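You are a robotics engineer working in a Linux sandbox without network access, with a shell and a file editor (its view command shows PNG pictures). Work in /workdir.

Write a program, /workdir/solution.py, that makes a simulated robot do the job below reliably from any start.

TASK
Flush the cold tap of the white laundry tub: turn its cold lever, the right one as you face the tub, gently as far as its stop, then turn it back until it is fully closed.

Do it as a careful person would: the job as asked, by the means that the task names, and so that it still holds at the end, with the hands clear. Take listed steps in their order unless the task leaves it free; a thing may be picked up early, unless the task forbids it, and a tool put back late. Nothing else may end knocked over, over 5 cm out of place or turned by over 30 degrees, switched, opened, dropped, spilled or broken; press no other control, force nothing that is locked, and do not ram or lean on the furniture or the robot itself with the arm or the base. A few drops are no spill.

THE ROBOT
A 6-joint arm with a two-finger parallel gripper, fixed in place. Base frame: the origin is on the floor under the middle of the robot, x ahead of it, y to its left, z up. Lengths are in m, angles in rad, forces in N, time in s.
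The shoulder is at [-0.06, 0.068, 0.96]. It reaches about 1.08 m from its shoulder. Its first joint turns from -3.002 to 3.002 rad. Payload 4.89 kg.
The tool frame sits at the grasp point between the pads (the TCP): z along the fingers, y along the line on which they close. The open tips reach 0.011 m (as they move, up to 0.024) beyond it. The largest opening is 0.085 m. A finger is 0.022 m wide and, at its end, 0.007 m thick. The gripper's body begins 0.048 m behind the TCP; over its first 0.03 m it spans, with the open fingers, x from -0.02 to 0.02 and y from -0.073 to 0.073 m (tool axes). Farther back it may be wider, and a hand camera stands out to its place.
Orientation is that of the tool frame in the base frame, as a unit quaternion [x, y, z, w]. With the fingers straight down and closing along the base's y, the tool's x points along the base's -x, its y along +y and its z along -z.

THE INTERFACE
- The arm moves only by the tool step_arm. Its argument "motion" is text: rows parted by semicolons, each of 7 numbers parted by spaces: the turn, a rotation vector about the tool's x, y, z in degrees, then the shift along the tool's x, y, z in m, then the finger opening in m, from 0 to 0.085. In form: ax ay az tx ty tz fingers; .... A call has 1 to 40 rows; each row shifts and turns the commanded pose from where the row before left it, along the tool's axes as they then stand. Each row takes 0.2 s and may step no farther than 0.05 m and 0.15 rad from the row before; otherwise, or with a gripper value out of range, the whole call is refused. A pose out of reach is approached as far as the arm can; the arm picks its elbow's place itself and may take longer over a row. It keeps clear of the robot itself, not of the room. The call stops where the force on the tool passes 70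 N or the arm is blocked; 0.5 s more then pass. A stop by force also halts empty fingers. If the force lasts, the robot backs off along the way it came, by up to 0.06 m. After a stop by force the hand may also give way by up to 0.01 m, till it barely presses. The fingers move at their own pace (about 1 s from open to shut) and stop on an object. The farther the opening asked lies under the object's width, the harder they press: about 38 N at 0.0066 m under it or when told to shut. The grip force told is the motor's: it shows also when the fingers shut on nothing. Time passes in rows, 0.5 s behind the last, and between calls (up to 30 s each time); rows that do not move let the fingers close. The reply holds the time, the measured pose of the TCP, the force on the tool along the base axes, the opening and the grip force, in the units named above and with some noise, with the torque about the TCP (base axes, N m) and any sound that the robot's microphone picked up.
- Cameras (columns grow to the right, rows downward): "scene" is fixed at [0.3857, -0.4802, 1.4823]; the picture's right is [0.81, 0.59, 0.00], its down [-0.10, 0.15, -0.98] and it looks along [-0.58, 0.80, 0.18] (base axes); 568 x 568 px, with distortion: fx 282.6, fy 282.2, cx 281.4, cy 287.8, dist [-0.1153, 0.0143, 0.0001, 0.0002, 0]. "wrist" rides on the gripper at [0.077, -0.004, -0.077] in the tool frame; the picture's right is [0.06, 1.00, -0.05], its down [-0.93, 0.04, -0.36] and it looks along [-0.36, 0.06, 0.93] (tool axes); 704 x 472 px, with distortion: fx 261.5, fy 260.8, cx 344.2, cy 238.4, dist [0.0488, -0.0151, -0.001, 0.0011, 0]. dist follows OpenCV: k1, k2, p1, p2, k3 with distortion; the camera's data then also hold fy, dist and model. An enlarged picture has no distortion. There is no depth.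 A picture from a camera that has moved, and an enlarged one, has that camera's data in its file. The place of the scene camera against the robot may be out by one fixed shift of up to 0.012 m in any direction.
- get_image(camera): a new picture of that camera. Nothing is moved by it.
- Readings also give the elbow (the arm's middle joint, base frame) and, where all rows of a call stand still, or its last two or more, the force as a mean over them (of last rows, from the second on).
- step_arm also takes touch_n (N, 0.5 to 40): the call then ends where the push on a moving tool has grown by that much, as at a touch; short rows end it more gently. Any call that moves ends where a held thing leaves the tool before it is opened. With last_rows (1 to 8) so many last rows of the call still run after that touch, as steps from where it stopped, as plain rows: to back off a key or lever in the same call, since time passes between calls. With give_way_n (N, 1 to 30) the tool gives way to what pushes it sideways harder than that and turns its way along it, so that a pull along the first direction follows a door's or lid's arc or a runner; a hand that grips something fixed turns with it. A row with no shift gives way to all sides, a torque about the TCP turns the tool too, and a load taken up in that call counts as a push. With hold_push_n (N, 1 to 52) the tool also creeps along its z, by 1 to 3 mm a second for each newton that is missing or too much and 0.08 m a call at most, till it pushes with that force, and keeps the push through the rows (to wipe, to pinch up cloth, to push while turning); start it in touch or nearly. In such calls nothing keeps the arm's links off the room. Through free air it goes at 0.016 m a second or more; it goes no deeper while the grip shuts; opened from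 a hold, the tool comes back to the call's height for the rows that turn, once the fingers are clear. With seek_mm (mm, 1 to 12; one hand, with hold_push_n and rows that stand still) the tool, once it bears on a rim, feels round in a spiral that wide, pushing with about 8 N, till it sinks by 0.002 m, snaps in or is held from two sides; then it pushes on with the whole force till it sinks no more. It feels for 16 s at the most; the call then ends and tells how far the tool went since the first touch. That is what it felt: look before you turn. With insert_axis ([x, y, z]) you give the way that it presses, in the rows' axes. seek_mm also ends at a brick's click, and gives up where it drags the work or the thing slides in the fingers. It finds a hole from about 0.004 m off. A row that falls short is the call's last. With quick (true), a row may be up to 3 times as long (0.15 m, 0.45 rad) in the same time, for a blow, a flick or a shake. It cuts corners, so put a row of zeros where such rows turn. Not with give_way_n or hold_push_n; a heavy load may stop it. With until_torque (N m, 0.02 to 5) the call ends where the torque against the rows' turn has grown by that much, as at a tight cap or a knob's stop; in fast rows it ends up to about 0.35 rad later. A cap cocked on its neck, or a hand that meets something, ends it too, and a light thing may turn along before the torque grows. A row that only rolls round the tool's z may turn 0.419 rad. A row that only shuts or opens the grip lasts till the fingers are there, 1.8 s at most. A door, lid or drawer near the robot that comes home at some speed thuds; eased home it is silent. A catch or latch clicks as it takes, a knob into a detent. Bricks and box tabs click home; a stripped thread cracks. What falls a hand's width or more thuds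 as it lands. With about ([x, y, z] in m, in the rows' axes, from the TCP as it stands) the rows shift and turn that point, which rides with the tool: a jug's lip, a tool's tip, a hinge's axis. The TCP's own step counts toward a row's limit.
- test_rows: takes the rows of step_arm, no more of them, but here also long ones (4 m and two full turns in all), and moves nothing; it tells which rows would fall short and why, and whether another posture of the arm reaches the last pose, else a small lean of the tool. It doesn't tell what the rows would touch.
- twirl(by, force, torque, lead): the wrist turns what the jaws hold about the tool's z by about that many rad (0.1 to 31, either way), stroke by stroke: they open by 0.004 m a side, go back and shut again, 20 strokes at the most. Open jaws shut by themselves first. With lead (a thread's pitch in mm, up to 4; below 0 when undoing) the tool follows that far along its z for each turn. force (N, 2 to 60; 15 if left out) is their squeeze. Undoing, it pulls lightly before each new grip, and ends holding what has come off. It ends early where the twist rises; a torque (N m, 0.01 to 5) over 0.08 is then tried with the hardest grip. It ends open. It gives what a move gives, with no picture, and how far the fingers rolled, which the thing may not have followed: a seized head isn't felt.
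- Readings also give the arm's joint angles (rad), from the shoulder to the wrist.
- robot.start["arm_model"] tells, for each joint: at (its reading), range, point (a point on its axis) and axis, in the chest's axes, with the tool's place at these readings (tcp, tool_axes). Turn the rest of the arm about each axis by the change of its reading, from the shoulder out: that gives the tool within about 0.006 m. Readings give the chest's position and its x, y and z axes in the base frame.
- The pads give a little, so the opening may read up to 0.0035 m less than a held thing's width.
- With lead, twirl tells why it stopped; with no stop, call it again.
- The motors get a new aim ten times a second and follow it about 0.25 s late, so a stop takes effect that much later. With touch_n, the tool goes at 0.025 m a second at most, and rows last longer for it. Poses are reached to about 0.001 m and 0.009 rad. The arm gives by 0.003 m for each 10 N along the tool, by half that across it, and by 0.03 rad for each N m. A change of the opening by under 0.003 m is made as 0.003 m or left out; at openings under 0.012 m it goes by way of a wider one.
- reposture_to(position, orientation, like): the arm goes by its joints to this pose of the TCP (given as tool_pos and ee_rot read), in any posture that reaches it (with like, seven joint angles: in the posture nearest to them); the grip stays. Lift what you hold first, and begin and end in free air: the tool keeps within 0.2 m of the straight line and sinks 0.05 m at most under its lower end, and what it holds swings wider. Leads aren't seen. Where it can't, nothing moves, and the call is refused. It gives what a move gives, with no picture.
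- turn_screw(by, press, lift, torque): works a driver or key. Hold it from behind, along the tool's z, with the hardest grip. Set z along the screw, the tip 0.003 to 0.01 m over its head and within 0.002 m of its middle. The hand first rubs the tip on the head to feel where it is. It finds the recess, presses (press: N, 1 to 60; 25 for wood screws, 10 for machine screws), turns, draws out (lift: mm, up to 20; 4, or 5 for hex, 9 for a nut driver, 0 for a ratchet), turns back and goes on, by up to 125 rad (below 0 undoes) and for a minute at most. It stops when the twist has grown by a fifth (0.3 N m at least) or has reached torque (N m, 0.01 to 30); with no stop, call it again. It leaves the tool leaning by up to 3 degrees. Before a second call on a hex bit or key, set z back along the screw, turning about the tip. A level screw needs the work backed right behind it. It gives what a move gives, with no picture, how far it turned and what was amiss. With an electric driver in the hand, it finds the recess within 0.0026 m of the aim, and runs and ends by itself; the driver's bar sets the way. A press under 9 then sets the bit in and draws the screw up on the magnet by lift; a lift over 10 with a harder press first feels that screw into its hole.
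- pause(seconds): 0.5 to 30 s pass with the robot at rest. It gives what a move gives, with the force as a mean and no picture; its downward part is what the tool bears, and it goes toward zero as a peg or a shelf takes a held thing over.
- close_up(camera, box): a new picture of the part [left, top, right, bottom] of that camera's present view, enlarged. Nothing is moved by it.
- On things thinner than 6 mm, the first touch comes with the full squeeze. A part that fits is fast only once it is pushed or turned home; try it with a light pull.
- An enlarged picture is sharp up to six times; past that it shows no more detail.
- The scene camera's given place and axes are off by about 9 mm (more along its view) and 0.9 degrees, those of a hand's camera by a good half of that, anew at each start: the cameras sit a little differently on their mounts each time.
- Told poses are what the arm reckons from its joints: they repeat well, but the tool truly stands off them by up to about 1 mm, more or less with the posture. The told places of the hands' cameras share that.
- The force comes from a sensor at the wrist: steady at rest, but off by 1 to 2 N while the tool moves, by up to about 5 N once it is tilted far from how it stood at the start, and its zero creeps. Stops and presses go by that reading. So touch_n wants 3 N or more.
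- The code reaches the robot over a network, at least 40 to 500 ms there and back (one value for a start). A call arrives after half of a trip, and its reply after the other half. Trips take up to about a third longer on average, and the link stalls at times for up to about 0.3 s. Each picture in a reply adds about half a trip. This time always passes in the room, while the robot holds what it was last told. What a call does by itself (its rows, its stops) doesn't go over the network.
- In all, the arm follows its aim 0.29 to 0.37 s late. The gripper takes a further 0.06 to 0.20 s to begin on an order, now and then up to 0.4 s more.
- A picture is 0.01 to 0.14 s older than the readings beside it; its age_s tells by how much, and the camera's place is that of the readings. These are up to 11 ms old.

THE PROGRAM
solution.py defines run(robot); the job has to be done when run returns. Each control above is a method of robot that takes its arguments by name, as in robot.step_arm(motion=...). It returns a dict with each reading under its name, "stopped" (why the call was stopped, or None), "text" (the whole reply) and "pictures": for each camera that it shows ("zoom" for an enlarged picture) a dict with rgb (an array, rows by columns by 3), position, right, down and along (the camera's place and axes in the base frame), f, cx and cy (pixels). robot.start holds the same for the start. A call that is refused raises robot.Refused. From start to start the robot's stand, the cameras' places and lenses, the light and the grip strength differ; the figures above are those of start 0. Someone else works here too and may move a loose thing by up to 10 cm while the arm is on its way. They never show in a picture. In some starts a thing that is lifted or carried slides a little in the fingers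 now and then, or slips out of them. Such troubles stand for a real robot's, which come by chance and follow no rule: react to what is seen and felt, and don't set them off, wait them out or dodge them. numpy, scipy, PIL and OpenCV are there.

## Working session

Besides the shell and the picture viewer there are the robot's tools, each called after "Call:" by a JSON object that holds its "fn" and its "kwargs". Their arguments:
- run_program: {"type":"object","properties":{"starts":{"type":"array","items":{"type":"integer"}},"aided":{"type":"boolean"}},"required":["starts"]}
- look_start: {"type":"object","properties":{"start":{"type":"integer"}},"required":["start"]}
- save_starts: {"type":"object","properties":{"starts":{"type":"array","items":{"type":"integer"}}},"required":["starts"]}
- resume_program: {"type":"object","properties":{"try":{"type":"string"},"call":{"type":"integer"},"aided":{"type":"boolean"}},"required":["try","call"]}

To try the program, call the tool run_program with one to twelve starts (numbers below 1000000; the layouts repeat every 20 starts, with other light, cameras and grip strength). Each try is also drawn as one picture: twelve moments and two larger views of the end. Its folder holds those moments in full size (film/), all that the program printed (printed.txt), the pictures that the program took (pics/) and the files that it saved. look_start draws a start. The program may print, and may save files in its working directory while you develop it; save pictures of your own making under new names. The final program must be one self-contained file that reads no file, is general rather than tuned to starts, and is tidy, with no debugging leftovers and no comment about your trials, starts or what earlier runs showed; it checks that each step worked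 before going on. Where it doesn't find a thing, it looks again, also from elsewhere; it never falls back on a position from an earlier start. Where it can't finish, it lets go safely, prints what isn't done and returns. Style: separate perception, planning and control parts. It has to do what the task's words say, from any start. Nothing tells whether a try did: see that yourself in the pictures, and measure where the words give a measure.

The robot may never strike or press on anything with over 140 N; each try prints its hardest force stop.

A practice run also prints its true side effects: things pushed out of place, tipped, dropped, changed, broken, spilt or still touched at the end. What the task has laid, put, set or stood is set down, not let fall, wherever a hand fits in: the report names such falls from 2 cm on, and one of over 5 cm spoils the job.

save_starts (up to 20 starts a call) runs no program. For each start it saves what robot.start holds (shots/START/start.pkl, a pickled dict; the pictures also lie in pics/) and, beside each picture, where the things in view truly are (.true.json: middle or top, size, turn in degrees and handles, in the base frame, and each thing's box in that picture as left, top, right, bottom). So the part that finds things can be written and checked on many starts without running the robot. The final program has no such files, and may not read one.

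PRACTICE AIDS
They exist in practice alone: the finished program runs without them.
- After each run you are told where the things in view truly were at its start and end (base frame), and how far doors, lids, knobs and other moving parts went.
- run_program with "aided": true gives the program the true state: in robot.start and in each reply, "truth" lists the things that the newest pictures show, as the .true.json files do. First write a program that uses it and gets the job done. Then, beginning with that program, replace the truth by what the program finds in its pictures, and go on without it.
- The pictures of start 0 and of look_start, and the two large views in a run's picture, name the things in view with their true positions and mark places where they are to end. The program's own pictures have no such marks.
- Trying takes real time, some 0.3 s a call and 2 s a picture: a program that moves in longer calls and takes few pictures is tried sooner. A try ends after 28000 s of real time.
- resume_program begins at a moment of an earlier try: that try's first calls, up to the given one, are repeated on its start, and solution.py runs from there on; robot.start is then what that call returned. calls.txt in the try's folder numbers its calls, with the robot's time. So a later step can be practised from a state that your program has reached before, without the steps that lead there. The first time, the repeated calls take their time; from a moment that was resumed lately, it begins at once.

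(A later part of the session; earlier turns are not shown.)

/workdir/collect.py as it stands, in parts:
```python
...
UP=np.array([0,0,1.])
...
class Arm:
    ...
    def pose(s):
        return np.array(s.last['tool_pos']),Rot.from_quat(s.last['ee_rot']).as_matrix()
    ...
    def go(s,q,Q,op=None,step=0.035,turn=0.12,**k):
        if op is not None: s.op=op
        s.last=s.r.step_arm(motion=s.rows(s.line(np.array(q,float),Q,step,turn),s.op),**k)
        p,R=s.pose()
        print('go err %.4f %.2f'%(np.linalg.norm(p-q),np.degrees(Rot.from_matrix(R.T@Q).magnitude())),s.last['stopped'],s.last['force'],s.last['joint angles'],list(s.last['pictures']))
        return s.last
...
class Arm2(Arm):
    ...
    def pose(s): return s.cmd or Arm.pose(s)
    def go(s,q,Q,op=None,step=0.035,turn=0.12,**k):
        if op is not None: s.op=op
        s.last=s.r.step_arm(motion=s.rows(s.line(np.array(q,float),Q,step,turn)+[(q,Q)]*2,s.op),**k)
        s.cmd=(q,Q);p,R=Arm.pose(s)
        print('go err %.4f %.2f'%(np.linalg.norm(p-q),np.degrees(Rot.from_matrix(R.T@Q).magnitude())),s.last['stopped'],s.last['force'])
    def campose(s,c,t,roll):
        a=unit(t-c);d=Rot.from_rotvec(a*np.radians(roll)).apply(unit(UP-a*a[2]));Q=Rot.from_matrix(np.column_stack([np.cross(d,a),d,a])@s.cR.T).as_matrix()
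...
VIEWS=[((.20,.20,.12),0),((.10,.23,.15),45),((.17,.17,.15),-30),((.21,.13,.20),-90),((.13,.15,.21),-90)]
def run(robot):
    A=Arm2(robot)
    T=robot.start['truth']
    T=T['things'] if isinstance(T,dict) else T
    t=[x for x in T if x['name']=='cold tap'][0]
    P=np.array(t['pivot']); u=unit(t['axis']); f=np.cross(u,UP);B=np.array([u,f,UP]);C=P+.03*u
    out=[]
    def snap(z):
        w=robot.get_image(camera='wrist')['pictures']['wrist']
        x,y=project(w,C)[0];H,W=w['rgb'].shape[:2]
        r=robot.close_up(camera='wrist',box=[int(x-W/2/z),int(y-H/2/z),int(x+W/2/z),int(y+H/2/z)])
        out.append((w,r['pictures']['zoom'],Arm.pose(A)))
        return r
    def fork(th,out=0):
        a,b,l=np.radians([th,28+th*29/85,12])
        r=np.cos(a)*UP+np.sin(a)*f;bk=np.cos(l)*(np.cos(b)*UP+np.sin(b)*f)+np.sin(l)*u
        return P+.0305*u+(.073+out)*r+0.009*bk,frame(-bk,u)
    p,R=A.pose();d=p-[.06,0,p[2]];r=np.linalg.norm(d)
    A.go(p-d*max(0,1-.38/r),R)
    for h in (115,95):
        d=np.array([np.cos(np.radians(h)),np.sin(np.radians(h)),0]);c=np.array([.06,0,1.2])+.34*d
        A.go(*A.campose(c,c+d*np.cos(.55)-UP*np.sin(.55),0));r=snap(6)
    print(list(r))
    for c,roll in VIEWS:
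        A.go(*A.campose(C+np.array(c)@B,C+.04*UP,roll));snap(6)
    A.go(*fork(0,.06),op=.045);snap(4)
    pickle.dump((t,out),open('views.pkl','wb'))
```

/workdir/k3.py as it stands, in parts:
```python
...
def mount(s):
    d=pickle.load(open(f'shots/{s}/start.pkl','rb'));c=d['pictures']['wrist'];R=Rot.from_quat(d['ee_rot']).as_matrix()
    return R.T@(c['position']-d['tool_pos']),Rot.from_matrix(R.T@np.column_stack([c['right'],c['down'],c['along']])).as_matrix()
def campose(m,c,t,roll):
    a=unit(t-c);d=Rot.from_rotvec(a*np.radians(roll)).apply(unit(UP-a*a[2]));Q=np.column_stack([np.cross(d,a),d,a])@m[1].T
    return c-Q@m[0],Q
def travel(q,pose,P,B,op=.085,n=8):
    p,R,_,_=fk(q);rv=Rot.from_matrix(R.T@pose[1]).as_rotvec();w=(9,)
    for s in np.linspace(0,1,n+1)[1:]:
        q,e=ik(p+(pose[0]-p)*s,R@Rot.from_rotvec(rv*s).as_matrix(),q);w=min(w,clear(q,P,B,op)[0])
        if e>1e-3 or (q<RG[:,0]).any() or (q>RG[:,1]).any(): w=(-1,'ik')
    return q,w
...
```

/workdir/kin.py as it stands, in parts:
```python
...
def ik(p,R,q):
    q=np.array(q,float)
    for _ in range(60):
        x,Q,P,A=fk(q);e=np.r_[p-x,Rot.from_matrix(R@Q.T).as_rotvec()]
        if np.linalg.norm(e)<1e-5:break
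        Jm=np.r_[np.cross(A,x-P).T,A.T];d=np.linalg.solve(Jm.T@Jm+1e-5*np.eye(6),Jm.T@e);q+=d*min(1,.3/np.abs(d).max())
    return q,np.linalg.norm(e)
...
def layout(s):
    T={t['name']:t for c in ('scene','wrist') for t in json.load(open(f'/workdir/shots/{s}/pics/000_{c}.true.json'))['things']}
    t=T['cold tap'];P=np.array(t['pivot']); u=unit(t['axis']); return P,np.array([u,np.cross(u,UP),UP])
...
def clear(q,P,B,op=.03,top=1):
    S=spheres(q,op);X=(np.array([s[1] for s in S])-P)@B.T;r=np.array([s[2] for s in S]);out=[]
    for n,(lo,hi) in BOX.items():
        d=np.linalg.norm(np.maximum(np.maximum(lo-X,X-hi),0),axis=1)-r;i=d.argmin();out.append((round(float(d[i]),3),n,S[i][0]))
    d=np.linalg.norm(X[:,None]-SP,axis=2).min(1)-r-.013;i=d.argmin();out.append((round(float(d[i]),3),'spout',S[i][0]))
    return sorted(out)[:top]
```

```bash
cd /workdir; python - <<'E'
s=open('kin.py').read()
s=s.replace("    return sorted(out)[:top]","    out.append((round(.3*float(q[1]-np.interp(q[0],[.5,.686,.88,1.23,1.43,1.62,1.81,2.0],[-.6,-.325,-.273,-.273,-.197,-.148,-.073,0])),3),'mast',''))\n    return sorted(out)[:top]")
open('kin.py','w').write(s)
E
cat > k5.py <<'E'
from k3 import *
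def lookout(m,h,r,z):
    d=np.array([np.cos(np.radians(h)),np.sin(np.radians(h)),0]);c=np.array([.06,0,z])+r*d
    return campose(m,c,c+d*np.cos(.4)-UP*np.sin(.4),0)
for r,z in [(.38,1.12),(.40,1.12),(.42,1.15)]:
  for s in (0,6,9,11):
    P,B=layout(s);m=mount(s)
    for h in (95,110,83):
        q,e=ik(*lookout(m,h,r,z),[1.2,-.2,2,2.3,1.4,-.3]);print(r,z,s,h,q,clear(q,P,B,.085,3))
E
python k5.py
```

```text
0.38 1.12 0 95 [ 1.243 -0.373  2.299  2.698  1.322 -0.239] [(-0.031, 'mast', ''), (0.215, 'rimF', 'upper'), (0.215, 'rimR', 'upper')]
0.38 1.12 0 110 [ 1.505 -0.373  2.299  2.698  1.322 -0.239] [(-0.058, 'mast', ''), (0.225, 'rimF', 'cam'), (0.225, 'rimR', 'cam')]
0.38 1.12 0 83 [ 1.034 -0.373  2.299  2.698  1.322 -0.239] [(-0.03, 'mast', ''), (0.192, 'rimF', 'upper'), (0.192, 'rimR', 'upper')]
0.38 1.12 6 95 [ 1.231 -0.325  2.208  2.489  1.303 -0.261] [(-0.016, 'mast', ''), (0.212, 'rimF', 'upper'), (0.212, 'rimR', 'upper')]
0.38 1.12 6 110 [ 1.493 -0.325  2.208  2.489  1.303 -0.261] [(-0.043, 'mast', ''), (0.229, 'rimF', 'finger'), (0.235, 'rimR', 'cam')]
0.38 1.12 6 83 [ 1.022 -0.325  2.208  2.489  1.303 -0.261] [(-0.016, 'mast', ''), (0.185, 'rail', 'finger'), (0.191, 'rimF', 'upper')]
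0.38 1.12 9 95 [ 1.226 -0.36   2.247  2.549  1.264 -0.306] [(-0.026, 'mast', ''), (0.16, 'rail', 'finger'), (0.168, 'rimF', 'upper')]
0.38 1.12 9 110 [ 1.487 -0.36   2.247  2.549  1.264 -0.306] [(-0.053, 'mast', ''), (0.193, 'rimF', 'upper'), (0.193, 'rimR', 'upper')]
0.38 1.12 9 83 [ 1.016 -0.36   2.247  2.549  1.264 -0.306] [(-0.026, 'mast', ''), (0.097, 'cab', 'knuckle'), (0.099, 'rail', 'finger')]
0.38 1.12 11 95 [ 1.224 -0.346  2.246  2.553  1.28  -0.321] [(-0.022, 'mast', ''), (0.168, 'rimF', 'upper'), (0.168, 'rimR', 'upper')]
0.38 1.12 11 110 [ 1.486 -0.346  2.246  2.553  1.28  -0.321] [(-0.049, 'mast', ''), (0.191, 'spout', 'finger'), (0.194, 'rimF', 'upper')]
0.38 1.12 11 83 [ 1.014 -0.346  2.246  2.553  1.28  -0.321] [(-0.022, 'mast', ''), (0.111, 'cab', 'knuckle'), (0.115, 'rail', 'finger')]
0.4 1.12 0 95 [ 1.27  -0.308  2.26   2.729  1.34  -0.22 ] [(-0.015, 'mast', ''), (0.213, 'spout', 'finger'), (0.218, 'rimF', 'upper')]
0.4 1.12 0 110 [ 1.532 -0.308  2.26   2.729  1.34  -0.22 ] [(-0.041, 'mast', ''), (0.225, 'rimF', 'cam'), (0.226, 'rimR', 'cam')]
0.4 1.12 0 83 [ 1.06  -0.308  2.26   2.729  1.34  -0.22 ] [(-0.01, 'mast', ''), (0.194, 'rail', 'finger'), (0.195, 'rimF', 'upper')]
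0.4 1.12 6 95 [ 1.256 -0.264  2.169  2.516  1.317 -0.24 ] [(-0.0, 'mast', ''), (0.198, 'spout', 'finger'), (0.215, 'rimF', 'upper')]
0.4 1.12 6 110 [ 1.517 -0.264  2.169  2.516  1.317 -0.24 ] [(-0.027, 'mast', ''), (0.221, 'spout', 'finger'), (0.229, 'rimF', 'finger')]
0.4 1.12 6 83 [ 1.046 -0.264  2.169  2.516  1.317 -0.24 ] [(0.003, 'mast', ''), (0.178, 'rail', 'finger'), (0.193, 'rimF', 'upper')]
0.4 1.12 9 95 [ 1.252 -0.297  2.209  2.579  1.28  -0.285] [(-0.01, 'mast', ''), (0.155, 'rail', 'finger'), (0.17, 'rimF', 'upper')]
0.4 1.12 9 110 [ 1.513 -0.297  2.209  2.579  1.28  -0.285] [(-0.036, 'mast', ''), (0.177, 'spout', 'finger'), (0.196, 'rimF', 'upper')]
0.4 1.12 9 83 [ 1.042 -0.297  2.209  2.579  1.28  -0.285] [(-0.007, 'mast', ''), (0.088, 'rail', 'finger'), (0.097, 'cab', 'knuckle')]
0.4 1.12 11 95 [ 1.25  -0.284  2.207  2.582  1.296 -0.299] [(-0.005, 'mast', ''), (0.171, 'rimF', 'upper'), (0.171, 'rimR', 'upper')]
0.4 1.12 11 110 [ 1.511 -0.284  2.207  2.582  1.296 -0.299] [(-0.032, 'mast', ''), (0.171, 'spout', 'finger'), (0.197, 'rimF', 'upper')]
0.4 1.12 11 83 [ 1.04  -0.284  2.207  2.582  1.296 -0.299] [(-0.003, 'mast', ''), (0.104, 'rail', 'finger'), (0.111, 'cab', 'knuckle')]
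0.42 1.15 0 95 [ 1.293 -0.277  2.159  2.662  1.356 -0.203] [(-0.008, 'mast', ''), (0.194, 'spout', 'finger'), (0.221, 'rimF', 'upper')]
0.42 1.15 0 110 [ 1.555 -0.277  2.159  2.662  1.356 -0.203] [(-0.034, 'mast', ''), (0.217, 'spout', 'finger'), (0.255, 'rimF', 'upper')]
0.42 1.15 0 83 [ 1.083 -0.277  2.159  2.662  1.356 -0.203] [(-0.001, 'mast', ''), (0.197, 'rimF', 'upper'), (0.197, 'rimR', 'upper')]
0.42 1.15 6 95 [ 1.277 -0.231  2.066  2.45   1.329 -0.222] [(0.007, 'mast', ''), (0.179, 'spout', 'finger'), (0.218, 'cab', 'w1')]
0.42 1.15 6 110 [ 1.539 -0.231  2.066  2.45   1.329 -0.222] [(-0.019, 'mast', ''), (0.205, 'spout', 'finger'), (0.25, 'rimF', 'upper')]
0.42 1.15 6 83 [ 1.068 -0.231  2.066  2.45   1.329 -0.222] [(0.012, 'mast', ''), (0.187, 'spout', 'finger'), (0.188, 'rail', 'finger')]
0.42 1.15 9 95 [ 1.275 -0.263  2.107  2.516  1.294 -0.266] [(-0.002, 'mast', ''), (0.163, 'cab', 'w1'), (0.169, 'rail', 'finger')]
0.42 1.15 9 110 [ 1.536 -0.263  2.107  2.516  1.294 -0.266] [(-0.028, 'mast', ''), (0.157, 'spout', 'finger'), (0.199, 'cab', 'w1')]
0.42 1.15 9 83 [ 1.065 -0.263  2.107  2.516  1.294 -0.266] [(0.003, 'mast', ''), (0.099, 'cab', 'knuckle'), (0.105, 'rail', 'finger')]
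0.42 1.15 11 95 [ 1.272 -0.251  2.105  2.517  1.31  -0.281] [(0.002, 'mast', ''), (0.167, 'spout', 'finger'), (0.173, 'rimF', 'upper')]
0.42 1.15 11 110 [ 1.534 -0.251  2.105  2.517  1.31  -0.281] [(-0.024, 'mast', ''), (0.151, 'spout', 'finger'), (0.2, 'rimF', 'upper')]
0.42 1.15 11 83 [ 1.063 -0.251  2.105  2.517  1.31  -0.281] [(0.007, 'mast', ''), (0.113, 'cab', 'knuckle'), (0.121, 'rail', 'finger')]
```

```bash
cd /workdir; cat > k5.py <<'E'
from k3 import *
import kin,os
def pol(h,r,z): return np.array([.06+r*np.cos(np.radians(h)),r*np.sin(np.radians(h)),z])
def lookout(m,h,r,z,g):
    c=pol(h,r,z);d=pol(g,1,0)-[.06,0,0]
    return campose(m,c,c+d*np.cos(.55)-UP*np.sin(.55),0)
L=[(92,.46,1.15,90),(85,.45,1.10,105),(102,.49,1.12,80),(100,.49,1.18,125)]
for s in (0,6,7,9,11):
    P,B=layout(s);m=mount(s)
    q,e=ik(pol(92,.49,1.17),TR,[1.3,0,1.5,1.5,1.57,1.3])
    for l in L:
        q,w=travel(q,lookout(m,*l),P,B);print(s,l,q,w,clear(q,P,B,.085,2))
for s in sorted(map(int,os.listdir('shots'))):
    P,B=layout(s);d=pickle.load(open(f'shots/{s}/start.pkl','rb'));q=np.array(d['joint angles'])[J];p=np.array(d['tool_pos']);W=[]
    for t in np.linspace(0,1,10):
        q,e=ik(p+(pol(92,.49,1.17)-p)*t,TR,q);W.append(clear(q,P,B,.085,12))
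    print(s,[min(x for x in w if x[1]!='mast') for w in (W[0],sum(W,[]))],[min(x[0] for x in w if x[1]=='mast') for w in (W[0],sum(W,[]))])
E
python k5.py
```

```text
0 (92, 0.46, 1.15, 90) [ 1.304 -0.132  1.999  2.511  1.456 -0.158] (0.026, 'mast', '') [(0.034, 'mast', ''), (0.15, 'spout', 'finger')]
0 (85, 0.45, 1.1, 105) [ 1.136 -0.133  2.116  2.54   1.21  -0.522] (0.035, 'mast', '') [(0.042, 'mast', ''), (0.18, 'spout', 'finger')]
0 (102, 0.49, 1.12, 80) [ 1.531 -0.015  1.973  2.6    1.699  0.162] (0.042, 'mast', '') [(0.047, 'mast', ''), (0.133, 'spout', 'finger')]
0 (100, 0.49, 1.18, 125) [ 1.422 -0.094  1.863  2.305  1.177 -0.58 ] (0.03, 'mast', '') [(0.032, 'mast', ''), (0.131, 'spout', 'finger')]
6 (92, 0.46, 1.15, 90) [ 1.283 -0.082  1.906  2.308  1.42  -0.167] (0.041, 'mast', '') [(0.051, 'mast', ''), (0.136, 'spout', 'finger')]
6 (85, 0.45, 1.1, 105) [ 1.153 -0.073  2.01   2.335  1.251 -0.531] (0.053, 'mast', '') [(0.06, 'mast', ''), (0.154, 'cab', 'w1')]
6 (102, 0.49, 1.12, 80) [1.482 0.01  1.902 2.417 1.599 0.162] (0.056, 'mast', '') [(0.058, 'mast', ''), (0.126, 'spout', 'finger')]
6 (100, 0.49, 1.18, 125) [ 1.443 -0.024  1.748  2.103  1.228 -0.589] (0.048, 'mast', '') [(0.051, 'mast', ''), (0.121, 'spout', 'finger')]
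7 (92, 0.46, 1.15, 90) [ 1.314 -0.079  1.905  2.325  1.462 -0.202] (0.04, 'mast', '') [(0.049, 'mast', ''), (0.111, 'rail', 'finger')]
7 (85, 0.45, 1.1, 105) [ 1.178 -0.08   2.023  2.37   1.283 -0.564] (0.05, 'mast', '') [(0.058, 'mast', ''), (0.065, 'rail', 'finger')]
7 (102, 0.49, 1.12, 80) [1.512 0.022 1.889 2.416 1.643 0.124] (0.055, 'mast', '') [(0.059, 'mast', ''), (0.129, 'cab', 'w1')]
7 (100, 0.49, 1.18, 125) [ 1.465 -0.035  1.765  2.139  1.258 -0.624] (0.045, 'mast', '') [(0.046, 'mast', ''), (0.121, 'cab', 'w1')]
9 (92, 0.46, 1.15, 90) [ 1.285 -0.114  1.946  2.375  1.39  -0.213] (0.033, 'mast', '') [(0.042, 'mast', ''), (0.106, 'cab', 'w1')]
9 (85, 0.45, 1.1, 105) [ 1.138 -0.11   2.053  2.381  1.196 -0.587] (0.043, 'mast', '') [(0.049, 'mast', ''), (0.086, 'rail', 'finger')]
9 (102, 0.49, 1.12, 80) [ 1.498 -0.01   1.936  2.495  1.596  0.117] (0.047, 'mast', '') [(0.051, 'mast', ''), (0.103, 'spout', 'finger')]
9 (100, 0.49, 1.18, 125) [ 1.428 -0.062  1.792  2.146  1.171 -0.646] (0.038, 'mast', '') [(0.041, 'mast', ''), (0.113, 'spout', 'finger')]
11 (92, 0.46, 1.15, 90) [ 1.282 -0.104  1.946  2.375  1.405 -0.228] (0.035, 'mast', '') [(0.045, 'mast', ''), (0.121, 'cab', 'w1')]
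11 (85, 0.45, 1.1, 105) [ 1.139 -0.096  2.05   2.39   1.214 -0.598] (0.046, 'mast', '') [(0.053, 'mast', ''), (0.105, 'rail', 'finger')]
11 (102, 0.49, 1.12, 80) [ 1.492 -0.004  1.938  2.488  1.606  0.101] (0.05, 'mast', '') [(0.053, 'mast', ''), (0.095, 'spout', 'finger')]
11 (100, 0.49, 1.18, 125) [ 1.429 -0.05   1.791  2.155  1.19  -0.656] (0.042, 'mast', '') [(0.044, 'mast', ''), (0.102, 'spout', 'finger')]
0 [(0.104, 'cab', 'w1'), (0.104, 'cab', 'w1')] [0.09, 0.057]
1 [(0.017, 'cab', 'w1'), (0.017, 'cab', 'w1')] [0.089, 0.057]
2 [(0.064, 'cab', 'knuckle'), (0.064, 'cab', 'knuckle')] [0.007, 0.004]
3 [(0.092, 'cab', 'w2'), (0.092, 'cab', 'w2')] [0.043, 0.043]
4 [(0.139, 'cab', 'w1'), (0.096, 'cab', 'w1')] [0.06, 0.055]
5 [(0.224, 'spout', 'knuckle'), (0.117, 'cab', 'w1')] [0.038, 0.038]
6 [(0.021, 'cab', 'w2'), (0.021, 'cab', 'w2')] [0.07, 0.039]
7 [(0.202, 'spout', 'knuckle'), (0.096, 'cab', 'w1')] [0.018, 0.018]
8 [(0.222, 'spout', 'knuckle'), (0.142, 'cab', 'w1')] [0.024, 0.024]
9 [(0.096, 'cab', 'w1'), (0.083, 'cab', 'w1')] [0.049, 0.049]
10 [(0.015, 'cab', 'knuckle'), (0.015, 'cab', 'knuckle')] [0.07, 0.026]
11 [(0.079, 'cab', 'w2'), (0.079, 'cab', 'w2')] [0.044, 0.044]
12 [(0.106, 'cab', 'w1'), (0.106, 'cab', 'w1')] [0.049, 0.049]
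13 [(0.024, 'cab', 'knuckle'), (0.024, 'cab', 'knuckle')] [0.084, 0.033]
14 [(0.115, 'cab', 'w1'), (0.115, 'cab', 'w1')] [0.063, 0.057]
15 [(0.266, 'rimF', 'finger'), (0.137, 'cab', 'w1')] [0.003, 0.003]
16 [(0.169, 'spout', 'knuckle'), (0.144, 'cab', 'w1')] [0.029, 0.029]
17 [(0.1, 'cab', 'w1'), (0.1, 'cab', 'w1')] [0.106, 0.057]
18 [(0.151, 'spout', 'knuckle'), (0.151, 'spout', 'knuckle')] [0.079, 0.057]
19 [(-0.004, 'cab', 'knuckle'), (-0.004, 'cab', 'knuckle')] [0.065, 0.025]
20 [(0.143, 'cab', 'w2'), (0.143, 'cab', 'w2')] [0.018, 0.018]
21 [(0.099, 'cab', 'w1'), (0.08, 'cab', 'w1')] [0.044, 0.044]
22 [(0.056, 'cab', 'knuckle'), (0.056, 'cab', 'knuckle')] [0.012, 0.003]
23 [(0.225, 'rimF', 'finger'), (0.112, 'cab', 'w1')] [0.065, 0.044]
26 [(0.046, 'cab', 'w1'), (0.046, 'cab', 'w1')] [0.1, 0.057]
30 [(0.158, 'spout', 'knuckle'), (0.138, 'cab', 'w1')] [0.094, 0.057]
33 [(0.062, 'cab', 'knuckle'), (0.062, 'cab', 'knuckle')] [0.032, 0.027]
35 [(0.17, 'cab', 'w1'), (0.137, 'cab', 'w1')] [0.038, 0.038]
39 [(0.114, 'spout', 'knuckle'), (0.114, 'spout', 'knuckle')] [0.099, 0.057]
42 [(0.141, 'spout', 'knuckle'), (0.083, 'cab', 'w1')] [0.076, 0.052]
46 [(0.226, 'spout', 'finger'), (0.177, 'spout', 'knuckle')] [0.036, 0.036]
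53 [(0.199, 'cab', 'w1'), (0.156, 'cab', 'w1')] [0.021, 0.021]
1013 [(0.041, 'cab', 'knuckle'), (0.041, 'cab', 'knuckle')] [0.056, 0.029]
1019 [(0.114, 'cab', 'w2'), (0.114, 'cab', 'w2')] [0.029, 0.029]
2006 [(0.017, 'cab', 'knuckle'), (0.017, 'cab', 'knuckle')] [0.123, 0.014]
3002 [(0.288, 'spout', 'knuckle'), (0.083, 'cab', 'w1')] [0.004, 0.003]
```

```bash
cd /workdir; python - <<'E'
s=open('collect.py').read()
a=s.index("    p,R=A.pose();d=p-[.06");b=s.index("    for c,roll in VIEWS:")
s=s[:a]+'''    def pol(h,r,z): return np.array([.06+r*np.cos(np.radians(h)),r*np.sin(np.radians(h)),z])
    p,R=A.pose();g=pol(92,.49,1.17)
    if p[0]<-.1: A.go((p+g)/2+[0,.04,0],R)
    A.go(g,R)
    for h,r,z,g in [(102,.49,1.12,80),(92,.46,1.15,90)]:
        c=pol(h,r,z);d=pol(g,1,0)-[.06,0,0]
        A.go(*A.campose(c,c+d*np.cos(.55)-UP*np.sin(.55),0));r=snap(6)
'''+s[b:]
s=s.replace("""s.cmd=(q,Q);p,R=Arm.pose(s)
        print(""","""s.cmd=(q,Q);p,R=Arm.pose(s)
        assert np.linalg.norm(p-q)<.005,s.last['text']
        if 0:print(""")
open('collect.py','w').write(s);open('solution.py','w').write(s)
E
```

```text
(no output)
```

Call:
{"fn": "run_program", "kwargs": {"starts": [2,4,6,12,15,16,19,23], "aided": true}}

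```text
start 2: the program ran to its end; ended at 32 s after 25 calls; force stops 0; side effects: none; picture: runs/008_start2/film.png
truly, at the start (base frame, m): cold tap middle [0.003, 0.836, 0.94], turned to -0.0 degrees (shut 0.0, open 85.0); first aid cabinet door middle [0.402, 0.332, 1.439], turned to 0.0 degrees (shut 0.0, open 105.0)
truly, at the end (base frame, m): cold tap middle [0.003, 0.836, 0.94], turned to -0.0 degrees (shut 0.0, open 85.0); tap spout middle [-0.097, 0.824, 1.14], turned to 0.0 degrees (shut 0.0, open 60.0); hot tap middle [-0.089, 0.924, 0.94], turned to 0.0 degrees (shut 0.0, open 85.0); soap dispenser push pad middle [-0.072, 0.85, 1.322], slid to -0.0 (shut 0.0, open 0.012); plug middle [-0.204, 1.03, 0.883], turned -44.0 degrees
truly, parts that move: cold tap turns from 0 (shut) to 85 (open) degrees: -0 at the start, -0 to -0 on the way, -0 at the end; first aid cabinet door turns from 0 (shut) to 105 (open) degrees: 0 at the start, 0 to 0 on the way, 0 at the end; tap spout turns from 0 (shut) to 60 (open) degrees: 0 at the start, 0 to 0 on the way, 0 at the end; hot tap turns from 0 (shut) to 85 (open) degrees: 0 at the start, 0 to 0 on the way, 0 at the end; soap dispenser push pad slides from 0 (shut) to 12 (open) mm: -0 at the start, -0 to -0 on the way, -0 at the end

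start 4: the program ran to its end; ended at 24 s after 25 calls; force stops 0; side effects: none; picture: runs/008_start4/film.png
truly, at the start (base frame, m): cold tap middle [0.027, 0.812, 0.934], turned to -0.0 degrees (shut 0.0, open 85.0); tap spout middle [-0.072, 0.798, 1.133], turned to 0.0 degrees (shut 0.0, open 60.0); hot tap middle [-0.067, 0.899, 0.934], turned to 0.0 degrees (shut 0.0, open 85.0)
truly, at the end (base frame, m): cold tap middle [0.027, 0.812, 0.934], turned to -0.0 degrees (shut 0.0, open 85.0); tap spout middle [-0.072, 0.798, 1.133], turned to 0.0 degrees (shut 0.0, open 60.0); hot tap middle [-0.067, 0.899, 0.934], turned to 0.0 degrees (shut 0.0, open 85.0); soap dispenser push pad middle [-0.047, 0.825, 1.315], slid to -0.0 (shut 0.0, open 0.012); plug middle [-0.184, 0.988, 0.877], turned -35.0 degrees
truly, parts that move: cold tap turns from 0 (shut) to 85 (open) degrees: -0 at the start, -0 to -0 on the way, -0 at the end; tap spout turns from 0 (shut) to 60 (open) degrees: 0 at the start, 0 to 0 on the way, 0 at the end; hot tap turns from 0 (shut) to 85 (open) degrees: 0 at the start, 0 to 0 on the way, 0 at the end; soap dispenser push pad slides from 0 (shut) to 12 (open) mm: -0 at the start, -0 to -0 on the way, -0 at the end

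start 6: the program ran to its end; ended at 26 s after 25 calls; force stops 0; side effects: none; picture: runs/008_start6/film.png
truly, at the start (base frame, m): cold tap middle [0.195, 0.807, 0.928], turned to -0.0 degrees (shut 0.0, open 85.0); hand towel middle [0.535, 0.32, 0.889], its own corners [[0.62, 0.219, 0.761], [0.467, 0.427, 0.765], [0.458, 0.415, 0.77], [0.608, 0.217, 0.773]], 8% lying open; first aid cabinet door middle [0.519, 0.252, 1.427], turned to 0.0 degrees (shut 0.0, open 105.0)
truly, at the end (base frame, m): cold tap middle [0.195, 0.807, 0.928], turned to -0.0 degrees (shut 0.0, open 85.0); tap spout middle [0.094, 0.809, 1.127], turned to 0.0 degrees (shut 0.0, open 60.0); hot tap middle [0.116, 0.907, 0.928], turned to 0.0 degrees (shut 0.0, open 85.0); soap dispenser push pad middle [0.123, 0.832, 1.309], slid to -0.0 (shut 0.0, open 0.012); plug middle [0.019, 1.009, 0.871], turned -64.0 degrees
truly, parts that move: cold tap turns from 0 (shut) to 85 (open) degrees: -0 at the start, -0 to -0 on the way, -0 at the end; first aid cabinet door turns from 0 (shut) to 105 (open) degrees: 0 at the start, 0 to 0 on the way, 0 at the end; tap spout turns from 0 (shut) to 60 (open) degrees: 0 at the start, 0 to 0 on the way, 0 at the end; hot tap turns from 0 (shut) to 85 (open) degrees: 0 at the start, 0 to 0 on the way, 0 at the end; soap dispenser push pad slides from 0 (shut) to 12 (open) mm: -0 at the start, -0 to -0 on the way, -0 at the end

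start 12: the program ran to its end; ended at 29 s after 25 calls; force stops 0; side effects: none; picture: runs/008_start12/film.png
truly, at the start (base frame, m): cold tap middle [0.094, 0.816, 0.931], turned to -0.0 degrees (shut 0.0, open 85.0); tap spout middle [-0.007, 0.809, 1.13], turned to 0.0 degrees (shut 0.0, open 60.0); first aid cabinet door middle [0.465, 0.291, 1.43], turned to 0.0 degrees (shut 0.0, open 105.0)
truly, at the end (base frame, m): cold tap middle [0.094, 0.816, 0.931], turned to -0.0 degrees (shut 0.0, open 85.0); tap spout middle [-0.007, 0.809, 1.13], turned to 0.0 degrees (shut 0.0, open 60.0); hot tap middle [0.007, 0.909, 0.931], turned to 0.0 degrees (shut 0.0, open 85.0); soap dispenser push pad middle [0.02, 0.835, 1.312], slid to -0.0 (shut 0.0, open 0.012); plug middle [-0.085, 0.991, 0.873], turned -62.0 degrees
truly, parts that move: cold tap turns from 0 (shut) to 85 (open) degrees: -0 at the start, -0 to -0 on the way, -0 at the end; tap spout turns from 0 (shut) to 60 (open) degrees: 0 at the start, 0 to 0 on the way, 0 at the end; first aid cabinet door turns from 0 (shut) to 105 (open) degrees: 0 at the start, 0 to 0 on the way, 0 at the end; hot tap turns from 0 (shut) to 85 (open) degrees: 0 at the start, 0 to 0 on the way, 0 at the end; soap dispenser push pad slides from 0 (shut) to 12 (open) mm: -0 at the start, -0 to -0 on the way, -0 at the end

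start 15: the program ran to its end; ended at 29 s after 26 calls; force stops 0; side effects: none; picture: runs/008_start15/film.png
truly, at the start (base frame, m): cold tap middle [0.108, 0.838, 0.936], turned to 0.0 degrees (shut 0.0, open 85.0)
truly, at the end (base frame, m): cold tap middle [0.108, 0.838, 0.936], turned to 0.0 degrees (shut 0.0, open 85.0); tap spout middle [0.008, 0.833, 1.136], turned to 0.0 degrees (shut 0.0, open 60.0); hot tap middle [0.023, 0.932, 0.936], turned to 0.0 degrees (shut 0.0, open 85.0); soap dispenser push pad middle [0.035, 0.857, 1.318], slid to -0.0 (shut 0.0, open 0.012); plug middle [-0.058, 1.006, 0.879], turned -32.0 degrees
truly, parts that move: cold tap turns from 0 (shut) to 85 (open) degrees: 0 at the start, 0 to 0 on the way, 0 at the end; tap spout turns from 0 (shut) to 60 (open) degrees: 0 at the start, 0 to 0 on the way, 0 at the end; soap dispenser push pad slides from 0 (shut) to 12 (open) mm: -0 at the start, -0 to -0 on the way, -0 at the end; hot tap turns from 0 (shut) to 85 (open) degrees: 0 at the start, 0 to 0 on the way, 0 at the end

start 16: the program ran to its end; ended at 32 s after 26 calls; force stops 0; side effects: none; picture: runs/008_start16/film.png
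truly, at the start (base frame, m): cold tap middle [0.095, 0.804, 0.934], turned to -0.0 degrees (shut 0.0, open 85.0); tap spout middle [-0.005, 0.792, 1.134], turned to 0.0 degrees (shut 0.0, open 60.0)
truly, at the end (base frame, m): cold tap middle [0.095, 0.804, 0.934], turned to -0.0 degrees (shut 0.0, open 85.0); tap spout middle [-0.005, 0.792, 1.134], turned to 0.0 degrees (shut 0.0, open 60.0); hot tap middle [0.003, 0.892, 0.934], turned to 0.0 degrees (shut 0.0, open 85.0); plug middle [-0.099, 0.97, 0.877], turned -34.0 degrees
truly, parts that move: cold tap turns from 0 (shut) to 85 (open) degrees: -0 at the start, -0 to -0 on the way, -0 at the end; tap spout turns from 0 (shut) to 60 (open) degrees: 0 at the start, 0 to 0 on the way, 0 at the end; hot tap turns from 0 (shut) to 85 (open) degrees: 0 at the start, 0 to 0 on the way, 0 at the end

start 19: the program ran to its end; ended at 27 s after 25 calls; force stops 0; side effects: none; picture: runs/008_start19/film.png
truly, at the start (base frame, m): cold tap middle [0.076, 0.8, 0.939], turned to -0.0 degrees (shut 0.0, open 85.0); hand towel middle [0.481, 0.364, 0.9], its own corners [[0.578, 0.276, 0.773], [0.398, 0.46, 0.776], [0.391, 0.447, 0.781], [0.566, 0.272, 0.784]], 8% lying open; first aid cabinet door middle [0.474, 0.294, 1.438], turned to 0.0 degrees (shut 0.0, open 105.0)
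truly, at the end (base frame, m): cold tap middle [0.076, 0.8, 0.939], turned to -0.0 degrees (shut 0.0, open 85.0); tap spout middle [-0.024, 0.788, 1.138], turned to 0.0 degrees (shut 0.0, open 60.0); hot tap middle [-0.016, 0.888, 0.939], turned to 0.0 degrees (shut 0.0, open 85.0); soap dispenser push pad middle [0.002, 0.814, 1.32], slid to -0.0 (shut 0.0, open 0.012); plug middle [-0.123, 0.976, 0.882], turned -64.0 degrees
truly, parts that move: cold tap turns from 0 (shut) to 85 (open) degrees: -0 at the start, -0 to -0 on the way, -0 at the end; first aid cabinet door turns from 0 (shut) to 105 (open) degrees: 0 at the start, 0 to 0 on the way, 0 at the end; tap spout turns from 0 (shut) to 60 (open) degrees: 0 at the start, 0 to 0 on the way, 0 at the end; hot tap turns from 0 (shut) to 85 (open) degrees: 0 at the start, 0 to 0 on the way, 0 at the end; soap dispenser push pad slides from 0 (shut) to 12 (open) mm: -0 at the start, -0 to -0 on the way, -0 at the end

start 23: the program ran to its end; ended at 32 s after 26 calls; force stops 0; side effects: none; picture: runs/008_start23/film.png
truly, at the start (base frame, m): cold tap middle [0.011, 0.863, 0.933], turned to -0.0 degrees (shut 0.0, open 85.0); tap spout middle [-0.089, 0.851, 1.132], turned to 0.0 degrees (shut 0.0, open 60.0)
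truly, at the end (base frame, m): cold tap middle [0.011, 0.863, 0.933], turned to -0.0 degrees (shut 0.0, open 85.0); tap spout middle [-0.089, 0.851, 1.132], turned to 0.0 degrees (shut 0.0, open 60.0); hot tap middle [-0.082, 0.951, 0.933], turned to 0.0 degrees (shut 0.0, open 85.0); soap dispenser push pad middle [-0.064, 0.877, 1.314], slid to -0.0 (shut 0.0, open 0.012); plug middle [-0.205, 1.052, 0.875], turned -29.0 degrees
truly, parts that move: cold tap turns from 0 (shut) to 85 (open) degrees: -0 at the start, -0 to -0 on the way, -0 at the end; tap spout turns from 0 (shut) to 60 (open) degrees: 0 at the start, 0 to 0 on the way, 0 at the end; soap dispenser push pad slides from 0 (shut) to 12 (open) mm: -0 at the start, -0 to -0 on the way, -0 at the end; hot tap turns from 0 (shut) to 85 (open) degrees: 0 at the start, 0 to 0 on the way, 0 at the end
```

```bash
cd /workdir; cat > v1.py <<'E'
from common import *
import glob,cv2
from PIL import Image
fs=sorted(glob.glob('runs/008_*/views.pkl'));print(fs)
rows=[];W=[]
for fn in fs:
    t,V=pickle.load(open(fn,'rb'))
    rows.append(np.hstack([z['rgb'][z['rgb'].shape[0]//2-80:z['rgb'].shape[0]//2+80,352-85:352+85] for w,z,_ in V]))
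    W.append([cv2.resize(w['rgb'],(440,295),interpolation=cv2.INTER_AREA) for w,z,_ in V])
Image.fromarray(np.vstack(rows)).save('m.png')
Image.fromarray(np.vstack([np.hstack([W[i][1] for i in (0,1,2,4)]),np.hstack(W[5][:4]),np.hstack(W[5][4:])])).save('m2.png')
E
python v1.py
```

```text
['runs/008_start12/views.pkl', 'runs/008_start15/views.pkl', 'runs/008_start16/views.pkl', 'runs/008_start19/views.pkl', 'runs/008_start2/views.pkl', 'runs/008_start23/views.pkl', 'runs/008_start4/views.pkl', 'runs/008_start6/views.pkl']
```

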